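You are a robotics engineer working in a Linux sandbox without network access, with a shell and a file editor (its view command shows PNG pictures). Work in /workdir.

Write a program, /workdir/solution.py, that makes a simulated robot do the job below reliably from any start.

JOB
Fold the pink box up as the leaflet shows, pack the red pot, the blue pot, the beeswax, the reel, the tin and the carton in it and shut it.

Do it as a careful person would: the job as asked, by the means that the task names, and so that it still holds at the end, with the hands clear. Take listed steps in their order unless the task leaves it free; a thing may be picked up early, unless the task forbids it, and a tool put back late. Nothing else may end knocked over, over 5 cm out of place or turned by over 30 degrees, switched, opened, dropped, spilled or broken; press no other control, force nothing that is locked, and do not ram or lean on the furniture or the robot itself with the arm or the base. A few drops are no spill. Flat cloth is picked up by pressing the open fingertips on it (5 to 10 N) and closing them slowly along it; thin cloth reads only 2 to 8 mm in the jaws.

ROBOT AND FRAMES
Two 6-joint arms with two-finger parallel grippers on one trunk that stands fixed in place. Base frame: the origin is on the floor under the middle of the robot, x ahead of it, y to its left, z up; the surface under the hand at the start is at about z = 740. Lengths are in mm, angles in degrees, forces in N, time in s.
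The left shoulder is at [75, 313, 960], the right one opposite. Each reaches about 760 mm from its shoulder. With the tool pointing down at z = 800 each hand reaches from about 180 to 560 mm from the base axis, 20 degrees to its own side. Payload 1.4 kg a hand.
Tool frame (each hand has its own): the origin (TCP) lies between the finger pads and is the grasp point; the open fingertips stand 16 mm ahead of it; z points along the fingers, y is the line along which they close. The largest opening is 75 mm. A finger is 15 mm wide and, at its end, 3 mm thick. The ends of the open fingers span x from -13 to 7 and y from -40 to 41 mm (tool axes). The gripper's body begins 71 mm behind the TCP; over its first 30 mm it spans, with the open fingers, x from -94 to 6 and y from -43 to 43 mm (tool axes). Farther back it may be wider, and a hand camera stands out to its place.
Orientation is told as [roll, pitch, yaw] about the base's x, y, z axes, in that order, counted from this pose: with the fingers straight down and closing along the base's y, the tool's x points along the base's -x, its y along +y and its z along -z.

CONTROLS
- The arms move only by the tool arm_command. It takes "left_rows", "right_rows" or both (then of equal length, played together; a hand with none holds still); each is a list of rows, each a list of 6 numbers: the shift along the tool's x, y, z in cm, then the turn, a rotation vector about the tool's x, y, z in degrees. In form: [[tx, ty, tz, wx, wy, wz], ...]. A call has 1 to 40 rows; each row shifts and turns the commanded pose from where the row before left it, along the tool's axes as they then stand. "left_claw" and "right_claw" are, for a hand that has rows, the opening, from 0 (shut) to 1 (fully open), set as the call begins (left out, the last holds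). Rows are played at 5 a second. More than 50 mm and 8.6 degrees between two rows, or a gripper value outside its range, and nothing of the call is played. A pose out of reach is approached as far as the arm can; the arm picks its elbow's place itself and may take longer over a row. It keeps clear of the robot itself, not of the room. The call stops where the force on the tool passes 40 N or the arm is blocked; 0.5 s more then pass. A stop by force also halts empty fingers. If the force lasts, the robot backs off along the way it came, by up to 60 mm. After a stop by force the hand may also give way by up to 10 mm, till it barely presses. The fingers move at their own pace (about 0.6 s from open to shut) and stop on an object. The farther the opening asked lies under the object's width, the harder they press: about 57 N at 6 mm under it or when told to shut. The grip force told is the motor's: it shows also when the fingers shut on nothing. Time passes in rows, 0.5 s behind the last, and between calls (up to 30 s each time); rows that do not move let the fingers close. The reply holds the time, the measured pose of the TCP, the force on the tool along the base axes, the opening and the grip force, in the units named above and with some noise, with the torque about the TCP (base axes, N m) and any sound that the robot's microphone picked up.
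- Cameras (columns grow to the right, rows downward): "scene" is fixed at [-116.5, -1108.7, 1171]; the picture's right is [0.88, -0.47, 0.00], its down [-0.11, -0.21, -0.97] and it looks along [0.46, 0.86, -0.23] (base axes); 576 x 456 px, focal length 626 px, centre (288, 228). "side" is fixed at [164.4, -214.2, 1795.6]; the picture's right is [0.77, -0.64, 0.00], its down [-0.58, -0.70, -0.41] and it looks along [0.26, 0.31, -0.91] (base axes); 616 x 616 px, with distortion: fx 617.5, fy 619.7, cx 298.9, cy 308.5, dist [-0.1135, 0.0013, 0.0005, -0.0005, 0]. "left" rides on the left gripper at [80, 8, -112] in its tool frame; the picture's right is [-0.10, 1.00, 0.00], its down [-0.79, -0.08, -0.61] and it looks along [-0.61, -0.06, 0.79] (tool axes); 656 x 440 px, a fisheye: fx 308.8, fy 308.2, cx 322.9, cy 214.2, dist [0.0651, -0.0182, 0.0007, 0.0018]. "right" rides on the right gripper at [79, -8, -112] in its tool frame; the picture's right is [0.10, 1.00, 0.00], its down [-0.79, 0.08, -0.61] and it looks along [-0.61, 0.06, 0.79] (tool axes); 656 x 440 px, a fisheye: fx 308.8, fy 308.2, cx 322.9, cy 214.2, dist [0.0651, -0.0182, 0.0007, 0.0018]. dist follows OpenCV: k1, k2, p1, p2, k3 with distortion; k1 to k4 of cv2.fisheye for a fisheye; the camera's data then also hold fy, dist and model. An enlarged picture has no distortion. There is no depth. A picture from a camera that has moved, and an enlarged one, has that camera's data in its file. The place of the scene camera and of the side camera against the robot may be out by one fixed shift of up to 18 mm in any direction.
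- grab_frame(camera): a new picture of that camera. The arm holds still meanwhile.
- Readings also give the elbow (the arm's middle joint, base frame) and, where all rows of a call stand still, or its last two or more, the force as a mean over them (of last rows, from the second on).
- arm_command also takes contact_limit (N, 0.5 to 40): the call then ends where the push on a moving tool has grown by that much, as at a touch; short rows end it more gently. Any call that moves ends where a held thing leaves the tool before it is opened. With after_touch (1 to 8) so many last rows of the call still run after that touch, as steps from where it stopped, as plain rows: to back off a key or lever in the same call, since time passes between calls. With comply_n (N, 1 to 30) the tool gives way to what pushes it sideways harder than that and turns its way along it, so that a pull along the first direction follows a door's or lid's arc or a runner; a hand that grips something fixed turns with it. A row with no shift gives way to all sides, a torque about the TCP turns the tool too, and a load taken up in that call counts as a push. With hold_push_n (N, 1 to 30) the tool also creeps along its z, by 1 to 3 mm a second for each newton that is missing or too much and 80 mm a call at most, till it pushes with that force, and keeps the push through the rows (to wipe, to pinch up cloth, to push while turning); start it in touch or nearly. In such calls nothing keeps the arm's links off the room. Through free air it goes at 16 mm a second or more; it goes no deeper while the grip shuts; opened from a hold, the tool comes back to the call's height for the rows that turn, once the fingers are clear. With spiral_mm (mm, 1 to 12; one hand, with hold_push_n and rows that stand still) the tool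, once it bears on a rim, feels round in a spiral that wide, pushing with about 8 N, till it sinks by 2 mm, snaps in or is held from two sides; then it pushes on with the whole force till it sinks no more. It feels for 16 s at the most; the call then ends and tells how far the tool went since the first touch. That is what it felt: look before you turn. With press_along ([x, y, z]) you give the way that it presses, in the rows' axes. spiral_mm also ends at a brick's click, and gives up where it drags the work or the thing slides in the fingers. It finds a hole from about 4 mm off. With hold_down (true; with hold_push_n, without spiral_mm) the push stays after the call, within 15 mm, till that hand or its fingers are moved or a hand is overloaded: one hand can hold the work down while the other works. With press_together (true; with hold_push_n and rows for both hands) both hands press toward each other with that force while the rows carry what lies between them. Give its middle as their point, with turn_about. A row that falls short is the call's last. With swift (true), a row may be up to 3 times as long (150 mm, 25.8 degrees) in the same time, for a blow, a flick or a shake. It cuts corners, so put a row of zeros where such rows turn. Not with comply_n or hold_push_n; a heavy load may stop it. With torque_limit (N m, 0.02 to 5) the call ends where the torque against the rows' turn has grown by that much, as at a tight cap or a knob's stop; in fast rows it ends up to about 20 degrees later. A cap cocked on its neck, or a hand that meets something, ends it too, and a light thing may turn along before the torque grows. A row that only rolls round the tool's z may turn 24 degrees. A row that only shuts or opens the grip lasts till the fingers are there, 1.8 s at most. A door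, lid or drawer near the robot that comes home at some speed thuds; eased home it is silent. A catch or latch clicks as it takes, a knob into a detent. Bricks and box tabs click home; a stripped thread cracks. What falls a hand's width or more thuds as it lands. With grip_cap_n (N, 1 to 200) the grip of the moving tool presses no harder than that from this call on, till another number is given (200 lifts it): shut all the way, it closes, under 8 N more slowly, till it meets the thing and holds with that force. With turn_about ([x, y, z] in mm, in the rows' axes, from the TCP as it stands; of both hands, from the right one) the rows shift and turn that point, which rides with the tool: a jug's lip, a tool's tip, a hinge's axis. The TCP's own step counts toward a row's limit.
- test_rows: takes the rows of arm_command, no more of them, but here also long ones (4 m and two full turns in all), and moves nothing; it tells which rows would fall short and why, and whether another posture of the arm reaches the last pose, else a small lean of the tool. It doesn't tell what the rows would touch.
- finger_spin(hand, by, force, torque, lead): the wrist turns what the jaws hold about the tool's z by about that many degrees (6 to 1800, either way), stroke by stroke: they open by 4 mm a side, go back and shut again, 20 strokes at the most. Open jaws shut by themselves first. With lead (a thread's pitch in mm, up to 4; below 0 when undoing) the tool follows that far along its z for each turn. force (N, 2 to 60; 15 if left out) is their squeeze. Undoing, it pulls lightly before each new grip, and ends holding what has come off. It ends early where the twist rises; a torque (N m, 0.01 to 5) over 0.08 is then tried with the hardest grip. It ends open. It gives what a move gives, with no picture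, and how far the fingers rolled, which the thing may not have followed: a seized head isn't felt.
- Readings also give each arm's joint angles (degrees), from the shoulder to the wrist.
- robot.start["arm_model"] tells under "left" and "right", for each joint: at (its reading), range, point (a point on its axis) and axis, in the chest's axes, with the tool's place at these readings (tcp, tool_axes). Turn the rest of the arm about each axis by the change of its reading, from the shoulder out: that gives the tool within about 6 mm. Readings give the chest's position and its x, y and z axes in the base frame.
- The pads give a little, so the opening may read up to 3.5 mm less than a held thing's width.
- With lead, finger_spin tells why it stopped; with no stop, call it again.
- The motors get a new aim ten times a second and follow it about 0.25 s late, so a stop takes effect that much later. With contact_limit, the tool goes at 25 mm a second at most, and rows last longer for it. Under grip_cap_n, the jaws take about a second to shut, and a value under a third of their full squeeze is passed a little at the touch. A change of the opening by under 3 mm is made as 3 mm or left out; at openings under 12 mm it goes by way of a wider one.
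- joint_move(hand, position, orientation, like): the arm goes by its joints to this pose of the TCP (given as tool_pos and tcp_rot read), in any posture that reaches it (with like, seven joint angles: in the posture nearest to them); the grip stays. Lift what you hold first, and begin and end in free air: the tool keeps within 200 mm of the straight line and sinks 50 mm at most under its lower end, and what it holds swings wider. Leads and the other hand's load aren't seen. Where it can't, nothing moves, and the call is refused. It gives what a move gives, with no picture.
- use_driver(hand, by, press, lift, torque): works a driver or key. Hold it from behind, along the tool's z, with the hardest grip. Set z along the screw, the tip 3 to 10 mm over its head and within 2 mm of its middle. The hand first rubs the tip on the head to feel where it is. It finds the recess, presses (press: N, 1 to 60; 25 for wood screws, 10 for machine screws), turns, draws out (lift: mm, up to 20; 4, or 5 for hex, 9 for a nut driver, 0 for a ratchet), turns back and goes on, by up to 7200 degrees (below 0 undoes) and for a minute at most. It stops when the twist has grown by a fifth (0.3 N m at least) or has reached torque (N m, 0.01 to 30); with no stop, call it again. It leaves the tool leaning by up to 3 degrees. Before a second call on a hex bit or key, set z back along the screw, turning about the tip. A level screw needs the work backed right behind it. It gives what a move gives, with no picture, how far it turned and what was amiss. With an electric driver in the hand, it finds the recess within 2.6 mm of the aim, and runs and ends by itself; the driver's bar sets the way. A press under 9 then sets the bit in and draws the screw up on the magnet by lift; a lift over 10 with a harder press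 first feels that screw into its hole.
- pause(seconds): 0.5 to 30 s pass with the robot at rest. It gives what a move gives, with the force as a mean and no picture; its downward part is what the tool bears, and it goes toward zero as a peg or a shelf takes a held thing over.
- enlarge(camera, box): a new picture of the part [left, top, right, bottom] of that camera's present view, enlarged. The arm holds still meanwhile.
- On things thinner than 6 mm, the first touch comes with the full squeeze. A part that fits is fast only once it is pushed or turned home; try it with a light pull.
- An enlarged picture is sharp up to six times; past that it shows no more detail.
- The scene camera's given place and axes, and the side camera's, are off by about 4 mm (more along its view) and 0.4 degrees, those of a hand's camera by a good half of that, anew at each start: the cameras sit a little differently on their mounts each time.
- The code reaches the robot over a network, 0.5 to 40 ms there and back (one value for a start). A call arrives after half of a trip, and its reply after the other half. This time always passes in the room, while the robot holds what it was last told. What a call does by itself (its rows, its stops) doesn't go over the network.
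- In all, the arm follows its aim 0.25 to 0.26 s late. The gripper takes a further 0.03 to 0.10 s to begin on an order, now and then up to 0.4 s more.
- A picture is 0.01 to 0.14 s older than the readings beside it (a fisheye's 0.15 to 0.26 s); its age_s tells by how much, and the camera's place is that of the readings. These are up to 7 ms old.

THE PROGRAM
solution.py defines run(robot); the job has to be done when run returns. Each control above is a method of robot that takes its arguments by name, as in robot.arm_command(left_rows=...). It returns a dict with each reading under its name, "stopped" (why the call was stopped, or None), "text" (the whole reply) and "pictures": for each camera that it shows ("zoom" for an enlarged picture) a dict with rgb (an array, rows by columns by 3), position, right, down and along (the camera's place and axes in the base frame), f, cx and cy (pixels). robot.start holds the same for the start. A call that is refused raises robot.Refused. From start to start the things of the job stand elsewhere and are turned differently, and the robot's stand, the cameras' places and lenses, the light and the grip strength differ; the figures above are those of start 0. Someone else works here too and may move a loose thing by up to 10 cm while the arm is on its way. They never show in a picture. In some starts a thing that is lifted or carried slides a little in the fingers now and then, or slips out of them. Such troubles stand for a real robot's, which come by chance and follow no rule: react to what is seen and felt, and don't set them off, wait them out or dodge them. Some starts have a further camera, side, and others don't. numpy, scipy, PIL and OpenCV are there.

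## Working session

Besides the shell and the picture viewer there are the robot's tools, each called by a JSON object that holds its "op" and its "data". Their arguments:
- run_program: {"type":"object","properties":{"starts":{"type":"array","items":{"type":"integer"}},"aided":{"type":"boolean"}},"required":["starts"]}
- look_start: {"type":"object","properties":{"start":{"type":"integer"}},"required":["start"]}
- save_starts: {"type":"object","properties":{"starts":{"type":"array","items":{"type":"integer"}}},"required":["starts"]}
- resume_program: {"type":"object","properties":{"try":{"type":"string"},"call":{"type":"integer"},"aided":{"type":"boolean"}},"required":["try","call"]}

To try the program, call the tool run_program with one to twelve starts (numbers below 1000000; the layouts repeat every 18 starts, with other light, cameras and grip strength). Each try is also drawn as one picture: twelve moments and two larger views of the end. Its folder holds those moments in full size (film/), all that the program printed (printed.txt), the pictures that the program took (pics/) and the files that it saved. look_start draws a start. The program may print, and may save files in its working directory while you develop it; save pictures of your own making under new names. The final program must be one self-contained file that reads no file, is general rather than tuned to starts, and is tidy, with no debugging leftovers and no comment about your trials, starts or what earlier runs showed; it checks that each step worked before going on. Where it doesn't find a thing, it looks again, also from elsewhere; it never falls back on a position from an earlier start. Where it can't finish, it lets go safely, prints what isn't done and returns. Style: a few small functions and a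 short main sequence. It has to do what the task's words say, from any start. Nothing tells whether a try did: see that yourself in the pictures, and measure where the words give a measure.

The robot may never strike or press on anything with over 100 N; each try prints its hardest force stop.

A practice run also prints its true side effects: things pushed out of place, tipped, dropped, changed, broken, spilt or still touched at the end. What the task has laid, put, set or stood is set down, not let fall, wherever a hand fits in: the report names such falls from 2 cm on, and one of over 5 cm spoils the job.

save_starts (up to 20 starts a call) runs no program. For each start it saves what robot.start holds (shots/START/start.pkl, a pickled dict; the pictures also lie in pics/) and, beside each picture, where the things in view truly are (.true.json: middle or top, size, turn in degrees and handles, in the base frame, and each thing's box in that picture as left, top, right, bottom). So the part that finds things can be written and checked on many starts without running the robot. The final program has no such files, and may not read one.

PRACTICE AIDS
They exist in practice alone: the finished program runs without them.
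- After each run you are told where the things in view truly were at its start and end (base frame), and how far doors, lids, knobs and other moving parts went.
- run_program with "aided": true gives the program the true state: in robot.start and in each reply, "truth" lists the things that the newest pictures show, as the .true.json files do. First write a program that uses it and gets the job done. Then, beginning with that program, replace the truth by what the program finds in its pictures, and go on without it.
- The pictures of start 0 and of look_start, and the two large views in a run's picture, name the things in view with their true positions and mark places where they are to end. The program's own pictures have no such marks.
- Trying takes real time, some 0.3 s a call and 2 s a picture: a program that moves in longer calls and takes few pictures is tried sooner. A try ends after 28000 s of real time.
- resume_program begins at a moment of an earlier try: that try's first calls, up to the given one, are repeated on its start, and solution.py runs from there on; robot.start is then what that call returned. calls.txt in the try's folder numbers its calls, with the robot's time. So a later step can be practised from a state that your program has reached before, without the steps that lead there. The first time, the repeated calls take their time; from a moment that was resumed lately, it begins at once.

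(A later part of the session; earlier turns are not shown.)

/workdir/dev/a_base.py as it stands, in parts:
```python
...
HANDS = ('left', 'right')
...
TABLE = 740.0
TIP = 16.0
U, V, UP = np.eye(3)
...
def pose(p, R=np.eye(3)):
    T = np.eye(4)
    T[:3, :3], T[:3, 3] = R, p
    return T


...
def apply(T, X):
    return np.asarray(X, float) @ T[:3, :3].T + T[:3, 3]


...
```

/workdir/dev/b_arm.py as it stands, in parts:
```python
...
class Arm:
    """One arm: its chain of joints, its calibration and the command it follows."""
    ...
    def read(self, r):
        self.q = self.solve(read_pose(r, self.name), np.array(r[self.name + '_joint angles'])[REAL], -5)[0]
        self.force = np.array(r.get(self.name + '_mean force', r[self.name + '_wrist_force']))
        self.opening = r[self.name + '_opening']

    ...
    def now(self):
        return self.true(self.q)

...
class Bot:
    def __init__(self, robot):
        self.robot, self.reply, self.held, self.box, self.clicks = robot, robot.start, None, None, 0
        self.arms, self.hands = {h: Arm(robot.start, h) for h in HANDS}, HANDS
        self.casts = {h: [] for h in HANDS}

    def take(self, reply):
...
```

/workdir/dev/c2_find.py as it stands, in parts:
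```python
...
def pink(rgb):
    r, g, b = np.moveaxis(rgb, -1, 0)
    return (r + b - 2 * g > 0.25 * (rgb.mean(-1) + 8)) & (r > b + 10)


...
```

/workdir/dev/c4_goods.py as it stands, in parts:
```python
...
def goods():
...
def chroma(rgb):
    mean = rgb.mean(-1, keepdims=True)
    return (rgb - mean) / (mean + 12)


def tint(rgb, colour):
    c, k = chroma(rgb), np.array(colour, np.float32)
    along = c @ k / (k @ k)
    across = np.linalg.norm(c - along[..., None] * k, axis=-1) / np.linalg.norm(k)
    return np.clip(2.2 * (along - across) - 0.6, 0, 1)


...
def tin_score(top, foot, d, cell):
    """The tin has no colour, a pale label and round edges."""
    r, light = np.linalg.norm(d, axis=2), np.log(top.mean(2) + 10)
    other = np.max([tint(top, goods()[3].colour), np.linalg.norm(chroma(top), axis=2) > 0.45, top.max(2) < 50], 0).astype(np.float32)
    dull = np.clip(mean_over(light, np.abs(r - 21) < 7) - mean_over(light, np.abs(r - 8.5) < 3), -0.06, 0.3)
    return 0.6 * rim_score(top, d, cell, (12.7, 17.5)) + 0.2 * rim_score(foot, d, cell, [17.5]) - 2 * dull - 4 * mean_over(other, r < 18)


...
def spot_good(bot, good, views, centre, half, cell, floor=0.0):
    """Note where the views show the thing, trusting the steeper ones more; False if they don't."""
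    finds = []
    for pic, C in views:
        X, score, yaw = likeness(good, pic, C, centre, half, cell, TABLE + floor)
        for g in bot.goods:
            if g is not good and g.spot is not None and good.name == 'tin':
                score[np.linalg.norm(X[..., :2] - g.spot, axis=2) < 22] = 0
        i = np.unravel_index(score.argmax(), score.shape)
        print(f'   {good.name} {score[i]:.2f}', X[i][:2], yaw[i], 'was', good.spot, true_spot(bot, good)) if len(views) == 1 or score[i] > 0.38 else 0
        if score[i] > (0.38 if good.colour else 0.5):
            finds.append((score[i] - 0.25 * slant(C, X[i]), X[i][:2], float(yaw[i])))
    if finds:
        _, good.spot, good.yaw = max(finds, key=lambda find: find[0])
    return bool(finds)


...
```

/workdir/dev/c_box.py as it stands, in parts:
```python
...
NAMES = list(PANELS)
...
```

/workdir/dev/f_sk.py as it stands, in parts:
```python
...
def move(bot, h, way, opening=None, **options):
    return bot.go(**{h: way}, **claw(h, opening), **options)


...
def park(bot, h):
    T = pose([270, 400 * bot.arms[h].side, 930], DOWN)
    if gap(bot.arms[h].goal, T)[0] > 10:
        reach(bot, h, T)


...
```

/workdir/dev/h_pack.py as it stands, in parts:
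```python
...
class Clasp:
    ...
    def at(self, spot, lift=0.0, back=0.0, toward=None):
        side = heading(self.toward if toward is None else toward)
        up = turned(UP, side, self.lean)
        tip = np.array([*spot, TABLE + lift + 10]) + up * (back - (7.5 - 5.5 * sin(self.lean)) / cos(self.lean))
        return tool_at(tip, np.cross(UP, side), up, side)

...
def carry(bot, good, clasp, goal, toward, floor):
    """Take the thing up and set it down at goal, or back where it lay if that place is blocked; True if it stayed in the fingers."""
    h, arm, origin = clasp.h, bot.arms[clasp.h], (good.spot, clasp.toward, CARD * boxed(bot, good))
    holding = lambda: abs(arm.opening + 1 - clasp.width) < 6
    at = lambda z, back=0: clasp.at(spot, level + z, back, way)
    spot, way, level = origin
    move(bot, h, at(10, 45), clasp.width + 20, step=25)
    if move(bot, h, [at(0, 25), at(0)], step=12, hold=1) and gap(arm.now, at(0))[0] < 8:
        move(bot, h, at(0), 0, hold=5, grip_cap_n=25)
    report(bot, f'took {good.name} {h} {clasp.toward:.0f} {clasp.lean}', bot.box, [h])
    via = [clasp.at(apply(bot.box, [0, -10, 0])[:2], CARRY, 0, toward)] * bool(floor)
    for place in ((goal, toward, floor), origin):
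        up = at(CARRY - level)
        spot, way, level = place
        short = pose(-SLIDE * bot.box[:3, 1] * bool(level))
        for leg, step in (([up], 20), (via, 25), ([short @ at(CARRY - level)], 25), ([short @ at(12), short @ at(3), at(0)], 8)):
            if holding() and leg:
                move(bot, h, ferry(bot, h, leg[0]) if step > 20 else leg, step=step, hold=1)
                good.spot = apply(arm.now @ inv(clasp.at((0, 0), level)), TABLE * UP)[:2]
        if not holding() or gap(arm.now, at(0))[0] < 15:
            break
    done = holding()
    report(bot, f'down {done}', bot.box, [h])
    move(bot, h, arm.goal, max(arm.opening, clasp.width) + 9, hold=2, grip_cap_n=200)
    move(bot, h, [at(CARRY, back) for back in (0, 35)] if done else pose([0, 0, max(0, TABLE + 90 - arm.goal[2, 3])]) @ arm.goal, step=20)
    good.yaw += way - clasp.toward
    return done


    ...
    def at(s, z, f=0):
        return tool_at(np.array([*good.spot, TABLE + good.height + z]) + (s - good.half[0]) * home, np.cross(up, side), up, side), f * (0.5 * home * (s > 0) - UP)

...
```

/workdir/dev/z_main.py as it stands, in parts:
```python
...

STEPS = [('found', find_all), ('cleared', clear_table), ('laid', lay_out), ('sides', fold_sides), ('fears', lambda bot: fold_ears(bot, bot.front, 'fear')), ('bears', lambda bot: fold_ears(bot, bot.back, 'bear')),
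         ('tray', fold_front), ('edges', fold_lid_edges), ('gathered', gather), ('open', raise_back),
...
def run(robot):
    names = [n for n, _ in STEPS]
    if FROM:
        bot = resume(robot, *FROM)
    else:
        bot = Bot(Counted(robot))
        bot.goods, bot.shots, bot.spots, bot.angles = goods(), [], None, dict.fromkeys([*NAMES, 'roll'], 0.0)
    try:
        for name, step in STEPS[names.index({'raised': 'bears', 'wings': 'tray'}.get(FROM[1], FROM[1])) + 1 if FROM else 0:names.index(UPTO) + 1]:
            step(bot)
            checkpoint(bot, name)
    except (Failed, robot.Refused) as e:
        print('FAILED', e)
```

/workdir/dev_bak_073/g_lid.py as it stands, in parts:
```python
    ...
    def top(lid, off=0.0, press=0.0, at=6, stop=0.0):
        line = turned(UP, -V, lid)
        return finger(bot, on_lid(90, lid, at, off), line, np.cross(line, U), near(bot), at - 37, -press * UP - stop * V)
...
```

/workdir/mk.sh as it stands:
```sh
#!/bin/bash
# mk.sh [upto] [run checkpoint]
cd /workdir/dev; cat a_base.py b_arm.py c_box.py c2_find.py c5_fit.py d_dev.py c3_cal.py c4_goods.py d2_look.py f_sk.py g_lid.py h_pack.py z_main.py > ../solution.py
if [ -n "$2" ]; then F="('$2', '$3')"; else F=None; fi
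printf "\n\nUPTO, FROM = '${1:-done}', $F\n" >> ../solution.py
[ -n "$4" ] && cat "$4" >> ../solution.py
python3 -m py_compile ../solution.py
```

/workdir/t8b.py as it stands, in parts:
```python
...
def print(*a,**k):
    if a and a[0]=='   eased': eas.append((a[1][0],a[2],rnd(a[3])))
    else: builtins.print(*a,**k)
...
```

```bash
cd /workdir; cat dev/g_lid.py; cat sm.py t4.py dev/dry.py
```

```text
def grip_front(bot):
    h = bot.front
    at = lambda z, f=0: finger(bot, np.array([0, -78.5, z]), V, UP, near(bot), 0, -f * UP)
    reach(bot, h, at(100), 28)
    move(bot, h, [at(60), at(27)], step=15)
    move(bot, h, at(27), 0, hold=3)
    move(bot, h, at(27, 6))
    bot.held = h, at(27, 6)[1]
    report(bot, 'gripped', bot.box, [h])


def free_front(bot):
    h = bot.front
    at = lambda z: finger(bot, np.array([0, -78.5, z]), V, UP, near(bot))
    bot.held = None
    move(bot, h, at(27), 28, hold=2)
    move(bot, h, [at(62), finger(bot, np.array([0, -140, 70]), V, turned(UP, -V, 20), near(bot))], step=20)


def steer(bot, goals, more, tries=3):
    """Go to waypoints against loads that are only roughly known; `more` gathers the push that makes up for the lag."""
    for i in range(tries):
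        bot.go(step=8, **{h: (T, push + more[h]) for h, (T, push) in goals.items()})
        late = [bot.arms[h] for h, (T, _) in goals.items() if gap(bot.arms[h].now, T)[0] > 1.8]
        for arm in late:
            push = more[arm.name] + 0.7 * np.linalg.solve(arm.give(arm.aim), arm.aim - arm.q)
            more[arm.name] = push * min(1, 30 / gap(arm.command(arm.aim, 0, push), arm.chain(arm.aim)[0])[0])
        if not late:
            break
    report(bot, f'  steer {i}', bot.box, list(goals))


def on_lid(back, lid, s, off=0.0):
    return apply(panel_poses({'back': back, 'lid': lid})['lid'], [0, 129.5 + s, -off])


def lift_lid(bot, peak):
    """Take the lid by its flap and bend the back wall up so far that the lid stays off the table."""
    def at(back, lid, bend=0, lift=0):
        T = panel_poses({'back': back, 'lid': lid, 'flap': bot.angles['flap'] - bend})['flap']
        return finger(bot, apply(T, [0, 300 + lift, CARD / 2]), T[:3, 2], turned(T[:3, 1], near(bot), 14), near(bot))[0]

    h, first = bot.back, (bot.angles['back'], bot.angles['lid'])
    way = [at(back, min(0.55 * back, 16), back / 4) for back in np.linspace(14, peak, 6)]
    reach(bot, h, at(*first, 0, 50), 26)
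    move(bot, h, at(*first), step=15)
    move(bot, h, at(*first), 0, hold=3)
    report(bot, 'flap held', bot.box, [h])
    move(bot, h, way, step=15, hold=1)
    report(bot, 'lifted', bot.box, [h])
    move(bot, h, way[::-1] + [at(14, 3)], step=15)
    move(bot, h, at(14, 3), 26, hold=2)
    move(bot, h, at(14, 3, 0, 55), step=20)
    report(bot, 'freed', bot.box, [h])


def behind_lid(bot, tip, slope, f=0.0):
    """A waypoint for the shut fingers that push the lid up from below, the lid standing at slope."""
    side = turned(V, near(bot), np.clip(95 - slope, 0, 20))
    return finger(bot, tip, side, turned(UP, side, np.clip(150 - slope, 0, 62)), near(bot), 0, f * turned(UP, -V, slope))


def lid_path(bot, slope=0):
    """Waypoints that push the lid up from the slope it has."""
    steps = ((24, 14, 140), (36, 21, 130), (48, 27, 125), (60, 32, 115), (70, 36, 100), (82, 34, 75))
    return [behind_lid(bot, on_lid(b, l, s), b + l, b / 40) for b, l, s in steps if b + l > slope]


def push_lid(bot):
    """Push the lid up from behind, and the back wall with it."""
    h, back, lid = bot.back, bot.angles['back'], bot.angles['lid']
    reach(bot, h, behind_lid(bot, np.array([0, 335, 110]), 0), 0)
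    move(bot, h, [behind_lid(bot, on_lid(back, lid, s, 18), back + lid) for s in (195, 125)] + lid_path(bot, back + lid), step=12, hold=1)
    report(bot, 'upright', bot.box)


def raise_back(bot):
    """While one hand holds the front wall, the other stands the back wall up."""
    for attempt in range(5):
        park(bot, bot.back)
        grip_front(bot)
        low = on_lid(bot.angles['back'], bot.angles['lid'], 153)[2] < 36
        if low:
            lift_lid(bot, min(52 + 4 * attempt, 58))
        else:
            push_lid(bot)
            move(bot, bot.back, [T for T, _ in lid_path(bot)[-2:0:-1]] + [behind_lid(bot, np.array([0, 310, 110]), 40)], step=15)
        park(bot, bot.back)
        free_front(bot)
        look(bot, bot.front, -20, ['back lid'])
        if not low and bot.angles['back'] > 25:
            bot.hands = [bot.front]
            return
    raise Failed('the back wall does not stand')


def astride(bot, slope, back, press=2.5, stop=0.0, off=0.0):
    """A waypoint with one finger on the lid and the other behind the back wall."""
    heel = apply(panel_poses({'back': back})['back'], [0, 81.5 + 39, 0])
    toe = min((on_lid(back, slope - back, s) for s in range(55, 90)), key=lambda p: abs(np.linalg.norm(p - heel) - 76))
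    line = unit(toe - heel)
    up = np.cross(line, U)
    return finger(bot, heel + off * up, line, up, near(bot), -37.5, press * turned(UP, -V, slope) - stop * V)


def ahead(bot, v, z, force=(0, 0, 0), lean=42):
    """A waypoint for the shut fingers that lean in from the front."""
    return finger(bot, np.array([0, v, z]), V, turned(UP, -V, lean), near(bot), 0, force)


def lag(bot, h, way):
    """How far the hand stands behind this waypoint, along the box."""
    return (apply(bot.arms[h].now, TIP * UP) - apply(way[0], TIP * UP)) @ bot.box[:3, 1]


def clamp(bot, steps):
    """Clamp the box between the finger at its back and the other hand; gives the shift of the former against the model."""
    front = lambda f: ahead(bot, -85.2, 30, f * V)
    move(bot, bot.front, [ahead(bot, -140, 35), front(0.7)], 0, step=15)
    for slope, back, f, off in steps:
        way = astride(bot, slope, back, 2.4, f, off)
        bot.go(step=8, hold=1, **{bot.back: way, bot.front: front(f + 0.7)}, **claw(bot.back, 75))
        report(bot, 'clamp', bot.box)
    bot.box = bot.box @ pose(lag(bot, bot.front, front(0)) * V)
    return pose(lag(bot, bot.back, astride(bot, slope, back)) * bot.box[:3, 1])


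def tuck_flap(bot, shift, deeper):
    """Bend the flap in with a finger and lead it down behind the front wall, while the other hand lowers the lid and takes the push."""
    h, guide, box, more = bot.back, bot.front, bot.box, dict.fromkeys(HANDS, NO_PUSH)

    def backing(slope, press=2.6, stop=0.0):
        T, push = astride(bot, slope, 90, press, stop)
        return shift @ box @ inv(bot.box) @ T, push

    steer(bot, {h: backing(154), guide: ahead(bot, -91, 30)}, more)
    move(bot, guide, [ahead(bot, -135, 35), ahead(bot, -125, 92, lean=-3)], step=15)
    for slope, v, z, lean, f in ((154, -108, 91, -3, 0), (155, -96, 87, -3, 1), (155, -86, 83, 0, 2), (155, -77, 80, 10, 3), (156, -70, 77, 22, 3.5),
                                 (159, -69, 71, 32, 3.5), (163, -69, 63, 40, 3), (167, -71, 56, 42, 3), (170, -73, 55, 42, 2.5), (173, -82, 60, 42, 0)):
        steer(bot, {h: backing(slope, 2.6 + 0.5 * f * (slope < 158), 0.9 * f), guide: ahead(bot, v + deeper * (v > -75), z, f * V, lean)}, more)
        bot.box = box @ pose(lag(bot, h, backing(slope)) * V)
        stuck = bot.arms[h].now[2, 3] > backing(slope)[0][2, 3] + 7
        if stuck:
            move(bot, h, backing(152), step=8)
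            break
    move(bot, guide, [ahead(bot, -130, 85), ahead(bot, -150, 115)], step=15)
    report(bot, 'left', bot.box)
    return not stuck


def flap_juts(bot):
    """How far the flap shows beyond the line of the front wall's foot, which is taken from the wall's bare end."""
    h = bot.front
    reach(bot, h, finger(bot, np.array([0, -112, 110]), V, turned(UP, near(bot), 8), near(bot)), 75, hold=2)
    pic = bot.picture(h)
    keep(bot, 'flap', h, pic)
    X, rgb = overhead(pic, pose(TABLE * UP) @ inv(bot.box) @ bot.arms[h].eye(), (0, -85), 95, 0.5)
    u, card = X[:, 0, 0] * near(bot)[0], cv2.morphologyEx(np.uint8(pink(rgb)), cv2.MORPH_OPEN, np.ones((3, 3)))[:, 90:]
    edge, end = card.argmax(1) * 0.5, u[card[:, :130].any(1)].max()
    middle = np.abs(u - end + 80) < 35
    line = np.polyval(np.polyfit(u[middle], edge[middle], 1), u)
    print('   juts', keep.n, np.median((edge - line)[np.abs(u - end + 9) < 5]))
    return np.median((edge - line)[np.abs(u - end + 9) < 5])


def shut_lid(bot):
    h = bot.back
    grip_front(bot)
    push_lid(bot)
    free_front(bot)
    steps = ((135, 70, 0, 10), (135, 70, 0, 0), (142, 82, 1.5, 0), (148, 90, 3, 0), (154, 90, 3, 0))
    for deeper in (0, 2, 4, 0):
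        if tuck_flap(bot, clamp(bot, steps), deeper) and flap_juts(bot) < 3.5:
            break
        move(bot, h, astride(bot, 154, 86), step=8)
        steps = steps[-1:]
    else:
        raise Failed('the flap does not go in')
    for press, stop in ((7, 1), (11, 2)):
        move(bot, h, astride(bot, 181, 89, press, stop), hold=1)
        report(bot, f'push {press}', bot.box, [h])
    move(bot, h, [pose(bot.box[:3, :3] @ d) @ bot.arms[h].now for d in (3 * V + 4 * UP, 40 * V + 50 * UP, 150 * V + 90 * UP)], step=15)
    report(bot, 'off', bot.box, [h])
    park(bot, h)
    bot.angles.update(back=88, lid=93, flap=87)
    look(bot, bot.front, 0, ['lid'], near(bot), 230)
    if bot.angles['lid'] < 80:
        raise Failed('the lid does not stay shut')
import sys,re,glob
# sm.py run : one line per start
for d in sorted(glob.glob(f'/workdir/runs/{sys.argv[1]}_*'),key=lambda d:int(d.split('start')[1])):
    L=open(d+'/log.txt').read().splitlines(); out=[]; n=0; st=0
    for l in L:
        if l.startswith('   look') or l.startswith('calibrated'): n+=1
        if 'stop:' in l and 'left the tool' not in l: st+=1
        if l.startswith('CHECKPOINT'):
            w=l.split()
            if w[1] not in ('raised','wings','cleared'): out.append(f'{w[1]}:{w[2]}/{n}'+('!'*st)); n=st=0
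        if 'juts' in l: out.append('j%.1f'%float(l.split()[-1]))
        if l.startswith('FAILED'): out.append(l)
    last=[l for l in L if l.startswith('   look')][-1:]
    print(d.split('/')[-1],' '.join(out),'|',last[0][8:] if last else '')
exec(open('/workdir/dev/dry.py').read())
import time
def sight_good(bot,good,clasp):
    park(bot,other(clasp.h))
    T=[T for T in (clasp.at(good.spot,90,35),clasp.at(good.spot,55,35),clasp.at(good.spot,40,110)) if reaches(bot,clasp.h,T,3.5)]
    reach(bot,clasp.h,T[0],75); return True
def carry(bot,good,clasp,goal,toward,floor):
    at, to = lambda *z: clasp.at(good.spot, *z), lambda z,b=0: clasp.at(goal, z, b, toward)
    move(bot,clasp.h,[at(10,45),at(0,0),at(CARRY,0)],clasp.width); move(bot,clasp.h,ferry(bot,clasp.h,to(CARRY))+[to(0),to(CARRY),to(CARRY,35)])
    if not floor: print(f'{good.name[:4]}:{clasp.h[0]}{clasp.lean}{rnd(goal)}',end=' ')
    good.spot=goal; good.yaw+=toward-clasp.toward; return True
def report(bot,tag,*a):
    if tag=='drawn': print('DRAWN',end=' ')
def spot_good(*a): return True
SV=pickle.load(open('/tmp/startviews.pkl','rb'))
for n in map(int,sys.argv[1:]):
    t0=time.time(); b=Dry(n); T=things(n); print(n,end=': ')
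    s=np.arange(-460,461,12.); b.spots=np.dstack(np.meshgrid(450+s,s,indexing='ij')).reshape(-1,2)
    foot=T['teal peg bar']['centre'][0]+250 if 'teal peg bar' in T else 686
    b.room=np.minimum(np.minimum(foot-b.spots[:,0],b.spots[:,0]-410),np.minimum(b.spots[:,1]+420,420-b.spots[:,1]))
    way=np.sign(b.box[0,0]); b.home=flat_pose(385, -40 * way, 90 - 90 * way)
    print(f'foot {foot:.0f} home {b.home[0,3]:.0f}',end=' ')
    b.test('cal',lambda b:[stand(b,s,np.clip(0.6 * apply(b.box, [0, 70, 0])[1] - 15, -130, 130)) for s in SIGHTS]+[stand(b,s) for s in SURVEYS])
    b.test('clear',clear_table); b.test('drag',drag,b.home)
    b.angles.update({k:90 for k in ('side+','side-','fear+','fear-','bear+','bear-','front','wing+','wing-')},roll=180,flap=50)
    b.test('gather',gather); b.angles.update(back=47,lid=8)
    b.test('pack',lambda b:[pack(b,g) for g in b.goods]); print(f'{time.time()-t0:.0f}s')
"""Kinematics-only run."""
exec(open('/workdir/dev/off.py').read())
def report(*a): pass
def checkpoint(*a): pass
def keep(*a,**k): pass
def look(bot,h,v,names,side=None):
    lean, side = (18, own(bot, h)) if side is None else (8, side)
    reach(bot, h, finger(bot, np.array([0, v, 95]), np.cross(UP, side), turned(UP, side, lean), side), 75, hold=1)
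class Dry(Bot):
    def __init__(s,n=7,box=None,**angles):
        class R:
            start=globals()['start'](n)
            def pause(**k): return s.reply
        Bot.__init__(s,R)
        t=things(n); s.box=flat_pose(*(box or (*t['pink box']['centre'][:2],t['pink box']['yaw'])))
        s.angles=dict(dict.fromkeys([*NAMES,'roll'],0.0),**angles); s.goods=goods()
        for g in s.goods: g.spot,g.yaw=np.array(t[g.name]['centre'][:2]),t[g.name]['yaw']
        way=np.sign(s.box[0,0]); s.back,s.front=HANDS[::int(way)]
        s.reset()
    def take(s,r): pass
    def reset(s): s.worst=dict(margin=99,plate=999,hands=999,off=0,rows=0,table=999)
    def play(s,paths,hold=0,**o):
        paths=s.split(paths)
        for h,p in paths.items():
            a=s.arms[h]
            if h+'_claw' in o: a.opening=max(o[h+'_claw']*75, 45 if o.get('grip_cap_n',200)<15 else 0)
            rows=a.rows(p)[0]
            big=max(max(np.linalg.norm(r[:3])/5,np.linalg.norm(r[3:])/8.6) for r in rows)
            if big>1: print('ROW TOO LONG',big)
        for i in range(len(p)):
            for h,p in paths.items():
                a=s.arms[h]; a.aim,a.push=p[i]; a.q=a.aim.copy()
                q=a.q+a.offset; qc=q+a.give(q)@a.push
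                w=s.worst
                w['margin']=min(w['margin'],np.minimum(qc-a.lo,a.hi-qc).min())
                w['plate']=min(w['plate'],plate_gap(body(a,q,a.opening)),plate_gap(body(a,qc,a.opening)))
                w['off']=max(w['off'],gap(a.chain(qc)[0],a.chain(q)[0])[0])
                S=body(a,q,a.opening); w['table']=min(w['table'],(S[:,2]-S[:,3]).min()-TABLE)
            L,R=[body(a,a.q,a.opening) for a in s.arms.values()]
            w['hands']=min(w['hands'],(np.linalg.norm(L[:,None,:3]-R[None,:,:3],axis=2)-L[:,None,3]-R[None,:,3]).min())
            w['rows']+=1
        return True
    def anchor(s,h): pass
    def test(s,tag,f,*a,**k):
        s.reset()
        try: f(s,*a,**k)
        except Failed as e: print('  FAILED',e)
        print(tag,' '.join(f'{k}={v:.0f}' for k,v in s.worst.items()),end=' | ')
```

```bash
cd /workdir; python3 - <<'E'
s=open('dev/c4_goods.py').read()
s=s.replace("other = np.max([tint(top, goods()[3].colour), np.linalg.norm(chroma(top), axis=2) > 0.45, top.max(2) < 50], 0).astype(np.float32)",
"other = np.max([tint(top, goods()[3].colour), pink(top), np.linalg.norm(chroma(top), axis=2) > 0.45, top.max(2) < 62], 0).astype(np.float32)")
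open('dev/c4_goods.py','w').write(s)
E
./mk.sh done; cat dev/off.py; time python3 ev2.py
```

```text
import pickle, json, sys, glob, builtins, os
os.chdir('/tmp')
exec(open('/workdir/solution.py').read())
print = builtins.print
def start(n): return pickle.load(open(f'/workdir/shots/{n}/start.pkl','rb'))
def things(n):
    out={}
    for f in glob.glob(f'/workdir/shots/{n}/pics/*.true.json'):
        d=json.load(open(f))
        for t in (d if isinstance(d,list) else d.get('things',d)): out.setdefault(t['name'],t)
    return out
def kept(run,tag=''):
    return [dict(pickle.load(open(f,'rb')),file=f) for f in sorted(glob.glob(f'/workdir/runs/{run}/k[0-9]*{tag}.pkl'))]
def offbot(s):
    class R: start=s
    return Bot(R)
def hand_points(w=0):
    P=[]
    for s in (1,-1):
        for x,t,z in ((5.5,1.7,16),(-5.5,1.7,16),(6,5,0),(-15,5,0),(6,6.5,-10),(-26,6.5,-10),(6,15,-34),(-48,15,-34),(6,24,-52),(-94,10,-55)):
            P.append((x,s*(w/2+t),z))
        P+=[(x,s*43,z) for x in (8,-94,-45) for z in (-71,-88)]
    P+=[(-44+29*np.cos(a),29*np.sin(a),z) for a in np.arange(8)*np.pi/4 for z in (-110,-150,-195)]
    P+=[(88+a,b,-118+c) for a in (-16,16) for b in (-22,22) for c in (-16,16)]
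    return np.array(P,float)
def body(arm,q,w=0):
    """points with radii"""
    T,p,x=arm.chain(q)
    H=apply(T,hand_points(w))
    S=[(p[2]+t*(p[3]-p[2]),32) for t in np.linspace(0,1,7)]+[(p[4],35),(p[3],38)]
    return np.vstack([np.c_[H,np.zeros(len(H))],[[*a,r] for a,r in S]])
def plate_gap(S):
    d=np.c_[S[:,0]-170, np.abs(S[:,1])-425, np.maximum(S[:,2]-885,0*S[:,2]-1e3)]
    out=np.linalg.norm(np.maximum(d,0),axis=1)+np.minimum(d.max(1),0)
    return (out-S[:,3]).min()
[0.79 0.65 0.64 0.62 0.58 0.57 0.56 0.55 0.55 0.55 0.54 0.54 0.54 0.54 0.54 0.54 0.53 0.53 0.52 0.52] [0.59 0.62 0.66 0.69 0.71 0.71 0.73 0.76 0.76 0.76 0.78 0.78 0.78 0.78 0.8  0.8  0.8  0.81 0.81 0.82] 75
real	0m8.665s
user	0m8.271s
sys	0m0.600s
```

View /workdir/pics/m1.png

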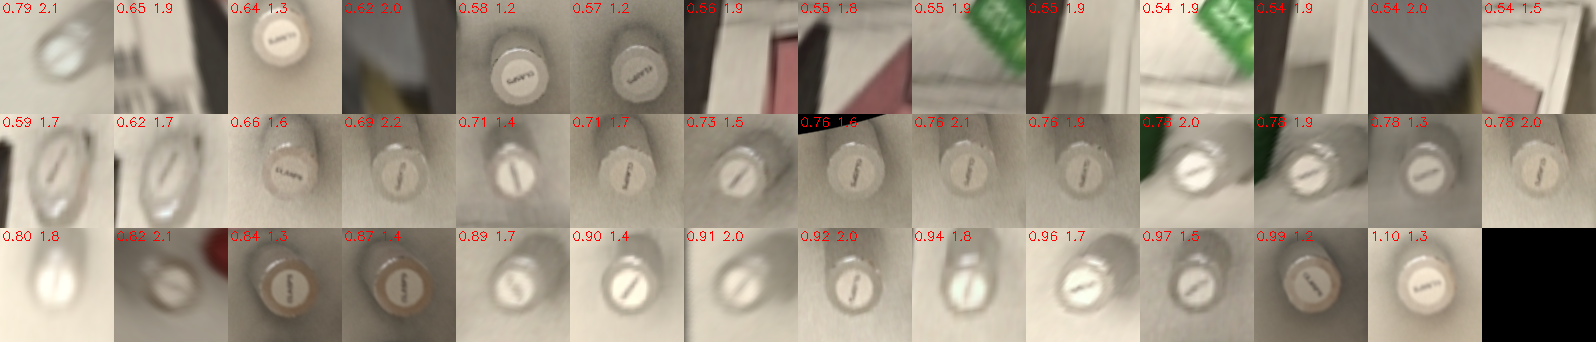

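```bash
cd /workdir; python3 - <<'E'
s=open('dev/c4_goods.py').read()
s=s.replace("(0.38 if good.colour else 0.5)","(0.38 if good.colour else 0.6)")
open('dev/c4_goods.py','w').write(s)

s=open('dev/h_pack.py').read()
s=s.replace("""        move(bot, h, at(0), 0, hold=5, grip_cap_n=25)
""","""        move(bot, h, at(0), 0, hold=5, grip_cap_n=25)
        bot.carrier = h
""")
s=s.replace("""    done = holding()
""","""    done, bot.carrier = holding(), None
""")
open('dev/h_pack.py','w').write(s)

s=open('dev/b_arm.py').read()
s=s.replace("""        self.robot, self.reply, self.held, self.box, self.clicks = robot, robot.start, None, None, 0
        self.arms, self.hands = {h: Arm(robot.start, h) for h in HANDS}, HANDS
        self.casts = {h: [] for h in HANDS}
""","""        self.robot, self.reply, self.clicks = robot, robot.start, 0
        self.arms, self.casts = {h: Arm(robot.start, h) for h in HANDS}, {h: [] for h in HANDS}
        self.hands, self.held, self.carrier = HANDS, None, None
        self.box, self.angles = None, dict.fromkeys([*NAMES, 'roll'], 0.0)
        self.goods, self.shots = goods(), []
""")
open('dev/b_arm.py','w').write(s)

s=open('dev/z_main.py').read()
s=s.replace("""STEPS = [""",'''def withdraw(bot):
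    """Set down what is being carried, let go and take both hands away."""
    bot.held = None
    for h, arm in bot.arms.items():
        try:
            if h == bot.carrier:
                move(bot, h, pose((TABLE + 6 - apply(arm.now, TIP * UP)[2]) * UP) @ arm.now, step=10, hold=1)
            move(bot, h, arm.now, arm.opening + 12, hold=3, grip_cap_n=200)
            move(bot, h, pose(max(0, TABLE + 130 - arm.now[2, 3]) * UP) @ arm.now @ pose(-30 * UP), step=15)
            park(bot, h)
        except (Failed, bot.robot.Refused):
            print(f'The {h} hand is not parked.')


STEPS = [''')
s=s.replace("""        bot.goods, bot.shots, bot.spots, bot.angles = goods(), [], None, dict.fromkeys([*NAMES, 'roll'], 0.0)
""","")
s=s.replace("""        print('FAILED', e)
""","""        print('FAILED', e)
        withdraw(bot)
""")
open('dev/z_main.py','w').write(s)
E
./mk.sh done; cat >> t4.py <<'E'
E
sed -i 's/^def spot_good(\*a): return True/def spot_good(*a): return True/' t4.py; time python3 t4.py 13 2 11
```

```text
13: foot 686 home 385 cal margin=5 plate=52 hands=52 off=0 rows=86 table=51 | clear margin=99 plate=999 hands=999 off=0 rows=0 table=999 | drag margin=25 plate=89 hands=38 off=35 rows=43 table=3 | red :l32(386,-172) blue:r46(458,-184) reel:l25(506,-64) cart:r46(470,-256) DRAWN tin:r46(518,-136) gather margin=23 plate=90 hands=69 off=54 rows=425 table=3 | pack margin=27 plate=47 hands=295 off=0 rows=274 table=3 | 8s
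2: foot 686 home 385 cal margin=5 plate=52 hands=52 off=0 rows=80 table=51 | clear margin=99 plate=999 hands=999 off=0 rows=0 table=999 | drag margin=25 plate=63 hands=38 off=44 rows=50 table=3 | red :l46(386,-184) blue:r32(458,-172) cart:r25(458,-256) DRAWN DRAWN reel:r39(518,-124) gather margin=14 plate=99 hands=80 off=55 rows=406 table=3 | pack margin=12 plate=45 hands=297 off=0 rows=307 table=3 | 8s
11: foot 686 home 385 cal margin=5 plate=52 hands=52 off=0 rows=80 table=51 | red :l25(566,-4) blue:r25(518,-220) bees:r25(518,-304) tin:r25(590,-196) cart:r25(458,-376) clear margin=15 plate=-27 hands=103 off=0 rows=189 table=3 | drag margin=26 plate=73 hands=40 off=32 rows=54 table=3 | red :r25(386,-172) gather margin=24 plate=64 hands=73 off=0 rows=56 table=3 | pack margin=20 plate=47 hands=297 off=0 rows=314 table=3 | 6s
real	0m22.267s
user	0m20.210s
sys	0m2.187s
```

{"op": "run_program", "data": {"starts": [36,37,38,39,41,42,45,46,47,49,52,67], "aided": true}}

```text
start 36: the program ran to its end; ended at 1466 s after 809 calls; force stops 0; side effects: none; picture: runs/090_start36/film.png
truly, at the start (base frame, mm): pink box middle [386.0, -24.0, 741.0], turned 5.0 degrees; red pot middle [537.0, 235.0, 751.0], turned -177.0 degrees; pink box inside top [386.0, -22.0, 743.0], turned 5.0 degrees; blue pot middle [512.0, 352.0, 751.0], turned 20.0 degrees; beeswax middle [591.0, -194.0, 749.0], turned 19.0 degrees; reel middle [608.0, 58.0, 750.0], turned 126.0 degrees; tin middle [535.0, 51.0, 749.0], turned -180.0 degrees; carton middle [607.0, -77.0, 750.0], turned 64.0 degrees; pink box lid middle [368.0, 182.0, 741.0], turned to 0.0 degrees (shut 90.0, open 0.0); pink box left front ear middle [295.0, -139.0, 741.0], turned to -0.0 degrees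 (shut 90.0, open 0.0); pink box left side middle [286.0, -32.0, 741.0], turned to -0.0 degrees (shut 90.0, open 0.0); pink box left lid wing middle [278.0, 177.0, 741.0], turned to 0.0 degrees (shut 90.0, open 0.0); pink box front wall middle [395.0, -129.0, 741.0], turned to -0.0 degrees (shut 90.0, open 0.0); pink box back wall middle [377.0, 82.0, 741.0], turned to -0.0 degrees (shut 90.0, open 0.0); pink box wall top middle [398.0, -156.0, 741.0], turned to -0.0 degrees (shut 90.0, open 0.0); pink box right lid wing middle [458.0, 193.0, 741.0], turned to 0.0 degrees (shut 90.0, open 0.0)
truly, at the end (base frame, mm): pink box middle [401.0, -43.0, 741.0], turned 1.0 degrees; pink box inside top [401.0, -42.0, 743.0], turned 1.0 degrees; blue pot middle [373.0, 9.0, 754.0], turned 38.0 degrees; beeswax middle [374.0, -32.0, 752.0], turned 115.0 degrees; reel middle [428.0, -40.0, 753.0], turned -176.0 degrees; tin middle [440.0, -82.0, 752.0], turned -125.0 degrees; carton middle [380.0, -78.0, 753.0], turned 178.0 degrees; pink box lid middle [400.0, -37.0, 787.0], turned to 94.4 degrees (shut 90.0, open 0.0); pink box left lid wing middle [330.0, -40.0, 768.0], turned to 93.4 degrees (shut 90.0, open 0.0); pink box left side middle [324.0, -45.0, 766.0], turned to 89.6 degrees (shut 90.0, open 0.0); pink box wall top middle [402.0, -122.0, 790.0], turned to 85.0 degrees (shut 90.0, open 0.0); pink box left back ear middle [350.0, 34.0, 766.0], turned to 90.2 degrees (shut 90.0, open 0.0); pink box left front ear middle [354.0, -123.0, 766.0], turned to 89.6 degrees (shut 90.0, open 0.0); pink box inner wall middle [402.0, -118.0, 766.0], turned to 94.1 degrees (shut 90.0, open 0.0); pink box lid flap middle [402.0, -114.0, 764.0], turned to 85.3 degrees (shut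 90.0, open 0.0); pink box back wall middle [399.0, 39.0, 766.0], turned to 87.8 degrees (shut 90.0, open 0.0)
truly, parts that move: pink box lid turns from 90 (shut) to 0 (open) degrees: 0 at the start, -0.3 to 94.4 on the way, 94.4 at the end; pink box left front ear turns from 90 (shut) to 0 (open) degrees: -0 at the start, -76.1 to 172.1 on the way, 89.6 at the end; pink box left side turns from 90 (shut) to 0 (open) degrees: -0 at the start, -0 to 160.7 on the way, 89.6 at the end; pink box left lid wing turns from 90 (shut) to 0 (open) degrees: 0 at the start, 0 to 172 on the way, 93.4 at the end; pink box front wall turns from 90 (shut) to 0 (open) degrees: -0 at the start, -0.3 to 90.7 on the way, 89.4 at the end; pink box back wall turns from 90 (shut) to 0 (open) degrees: -0 at the start, -0.5 to 90.6 on the way, 87.8 at the end; pink box wall top turns from 90 (shut) to 0 (open) degrees: -0 at the start, -0 to 97.8 on the way, 85 at the end; pink box right lid wing turns from 90 (shut) to 0 (open) degrees: 0 at the start, 0 to 172 on the way, 94.5 at the end

start 37: the program ran to its end; ended at 1299 s after 743 calls; force stops 0; side effects: none; picture: runs/090_start37/film.png
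truly, at the start (base frame, mm): pink box middle [385.0, -34.0, 741.0], turned -15.0 degrees; red pot middle [639.0, 81.0, 751.0], turned -147.0 degrees; pink box inside top [386.0, -32.0, 743.0], turned -15.0 degrees; blue pot middle [632.0, -15.0, 751.0], turned 95.0 degrees; beeswax middle [605.0, -109.0, 749.0], turned 114.0 degrees; reel middle [597.0, 172.0, 750.0], turned -11.0 degrees; tin middle [530.0, -170.0, 749.0], turned 162.0 degrees; carton middle [640.0, -225.0, 750.0], turned 173.0 degrees; pink box left back ear middle [316.0, 94.0, 741.0], turned to 0.0 degrees (shut 90.0, open 0.0); pink box left lid wing middle [352.0, 192.0, 741.0], turned to 0.0 degrees (shut 90.0, open 0.0); pink box back wall middle [413.0, 68.0, 741.0], turned to -0.0 degrees (shut 90.0, open 0.0); pink box left side middle [288.0, -8.0, 741.0], turned to -0.0 degrees (shut 90.0, open 0.0); pink box lid middle [439.0, 165.0, 741.0], turned to 0.0 degrees (shut 90.0, open 0.0); pink box inner wall middle [344.0, -188.0, 741.0], turned to 0.0 degrees (shut 90.0, open 0.0); pink box wall top middle [351.0, -162.0, 741.0], turned to -0.0 degrees (shut 90.0, open 0.0); pink box front wall middle [358.0, -136.0, 741.0], turned to -0.0 degrees (shut 90.0, open 0.0)
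truly, at the end (base frame, mm): pink box middle [374.0, -30.0, 741.0], turned -8.0 degrees; red pot middle [413.0, 20.0, 754.0], turned -90.0 degrees; pink box inside top [374.0, -28.0, 743.0], turned -8.0 degrees; blue pot middle [354.0, 24.0, 754.0], turned 148.0 degrees; beeswax middle [346.0, -15.0, 752.0], turned 174.0 degrees; reel middle [291.0, -238.0, 750.0], turned -65.0 degrees; tin middle [514.0, -216.0, 749.0], turned 158.0 degrees; carton middle [455.0, -167.0, 750.0], turned -161.0 degrees; pink box lid flap middle [408.0, 202.0, 889.0], turned to 55.5 degrees (shut 90.0, open 0.0); pink box left lid wing middle [329.0, 147.0, 835.0], turned to 96.3 degrees (shut 90.0, open 0.0); teal peg bar middle [436.0, -578.0, 753.0], turned -87.0 degrees; pink box lid middle [400.0, 147.0, 820.0], turned to 4.8 degrees (shut 90.0, open 0.0); purple t-shirt middle [447.0, 619.0, 765.0], its own corners (two of the hem, then the upper outer ends) [[380.0, 617.0, 742.0], [446.0, 594.0, 767.0], [424.0, 699.0, 741.0], [426.0, 541.0, 741.0]], the middle of its top edge [517.0, 691.0, 741.0], 20% lying open; pink box wall top middle [362.0, -108.0, 790.0], turned to 88.7 degrees (shut 90.0, open 0.0); pink peg bar middle [486.0, -582.0, 753.0], turned 88.0 degrees; pink box left front ear middle [316.0, -101.0, 766.0], turned to 89.6 degrees (shut 90.0, open 0.0)
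truly, parts that move: pink box left back ear turns from 90 (shut) to 0 (open) degrees: 0 at the start, -77.1 to 172.1 on the way, 91.5 at the end; pink box left lid wing turns from 90 (shut) to 0 (open) degrees: 0 at the start, 0 to 172 on the way, 96.3 at the end; pink box back wall turns from 90 (shut) to 0 (open) degrees: -0 at the start, -0.6 to 36 on the way, 35.9 at the end; pink box left side turns from 90 (shut) to 0 (open) degrees: -0 at the start, -0 to 160.9 on the way, 89.9 at the end; pink box lid turns from 90 (shut) to 0 (open) degrees: 0 at the start, -0.4 to 19.4 on the way, 4.8 at the end; pink box inner wall turns from 90 (shut) to 0 (open) degrees: 0 at the start, 0 to 103.3 on the way, 90.5 at the end; pink box wall top turns from 90 (shut) to 0 (open) degrees: -0 at the start, -1 to 97.6 on the way, 88.7 at the end; pink box front wall turns from 90 (shut) to 0 (open) degrees: -0 at the start, -0.3 to 90.6 on the way, 89.4 at the end

start 38: the program ran to its end; ended at 1352 s after 728 calls; force stops 0; side effects: none; picture: runs/090_start38/film.png
truly, at the start (base frame, mm): pink box middle [446.0, -51.0, 741.0], turned -13.0 degrees; red pot middle [702.0, 137.0, 751.0], turned 158.0 degrees; pink box inside top [446.0, -49.0, 743.0], turned -13.0 degrees; blue pot middle [625.0, -87.0, 751.0], turned 131.0 degrees; beeswax middle [581.0, -231.0, 749.0], turned 137.0 degrees; reel middle [727.0, -65.0, 750.0], turned 64.0 degrees; tin middle [650.0, -266.0, 749.0], turned -176.0 degrees; carton middle [575.0, -318.0, 750.0], turned 4.0 degrees; pink box inner wall middle [409.0, -207.0, 741.0], turned to 0.0 degrees (shut 90.0, open 0.0); pink box left front ear middle [323.0, -133.0, 741.0], turned to -0.0 degrees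 (shut 90.0, open 0.0); pink box wall top middle [416.0, -181.0, 741.0], turned to -0.0 degrees (shut 90.0, open 0.0); purple t-shirt middle [497.0, 569.0, 765.0], its own corners (two of the hem, then the upper outer ends) [[430.0, 567.0, 742.0], [496.0, 544.0, 767.0], [474.0, 649.0, 741.0], [476.0, 491.0, 741.0]], the middle of its top edge [567.0, 641.0, 741.0], 20% lying open; pink box front wall middle [422.0, -154.0, 741.0], turned to -0.0 degrees (shut 90.0, open 0.0); pink box left side middle [348.0, -28.0, 741.0], turned to -0.0 degrees (shut 90.0, open 0.0); pink box right front ear middle [519.0, -178.0, 741.0], turned to -0.0 degrees (shut 90.0, open 0.0); pink box lid flap middle [514.0, 243.0, 741.0], turned to 0.0 degrees (shut 90.0, open 0.0)
truly, at the end (base frame, mm): pink box middle [379.0, -41.0, 741.0], turned -2.0 degrees; red pot middle [413.0, 10.0, 754.0], turned 153.0 degrees; pink box inside top [379.0, -39.0, 743.0], turned -2.0 degrees; blue pot middle [352.0, 11.0, 754.0], turned -161.0 degrees; beeswax middle [349.0, -31.0, 752.0], turned -135.0 degrees; reel middle [404.0, -32.0, 753.0], turned 164.0 degrees; tin middle [415.0, -73.0, 752.0], turned -92.0 degrees; carton middle [354.0, -68.0, 753.0], turned 178.0 degrees; pink box lid middle [379.0, -34.0, 786.0], turned to 94.7 degrees (shut 90.0, open 0.0); pink box left lid wing middle [309.0, -34.0, 768.0], turned to 96.1 degrees (shut 90.0, open 0.0); pink box wall top middle [376.0, -119.0, 790.0], turned to 86.2 degrees (shut 90.0, open 0.0); pink box left side middle [302.0, -38.0, 766.0], turned to 89.6 degrees (shut 90.0, open 0.0); pink box left back ear middle [332.0, 39.0, 766.0], turned to 89.8 degrees (shut 90.0, open 0.0); pink box left front ear middle [329.0, -117.0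, 766.0], turned to 89.6 degrees (shut 90.0, open 0.0); pink box inner wall middle [376.0, -116.0, 766.0], turned to 92.9 degrees (shut 90.0, open 0.0); pink box lid flap middle [376.0, -111.0, 763.0], turned to 85.0 degrees (shut 90.0, open 0.0)
truly, parts that move: pink box inner wall turns from 90 (shut) to 0 (open) degrees: 0 at the start, 0 to 111.6 on the way, 92.9 at the end; pink box left front ear turns from 90 (shut) to 0 (open) degrees: -0 at the start, -69.9 to 172.1 on the way, 89.6 at the end; pink box wall top turns from 90 (shut) to 0 (open) degrees: -0 at the start, -0 to 97.5 on the way, 86.2 at the end; pink box front wall turns from 90 (shut) to 0 (open) degrees: -0 at the start, -0.2 to 90.6 on the way, 89.4 at the end; pink box left side turns from 90 (shut) to 0 (open) degrees: -0 at the start, -0 to 159.6 on the way, 89.6 at the end; pink box right front ear turns from 90 (shut) to 0 (open) degrees: -0 at the start, -37.9 to 172.1 on the way, 89.6 at the end; pink box lid flap turns from 90 (shut) to 0 (open) degrees: 0 at the start, 0 to 115.8 on the way, 85 at the end; pink box left back ear turns from 90 (shut) to 0 (open) degrees: 0 at the start, -70 to 172 on the way, 89.8 at the end

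start 39: the program ran to its end; ended at 1478 s after 787 calls; force stops 0; side effects: none; picture: runs/090_start39/film.png
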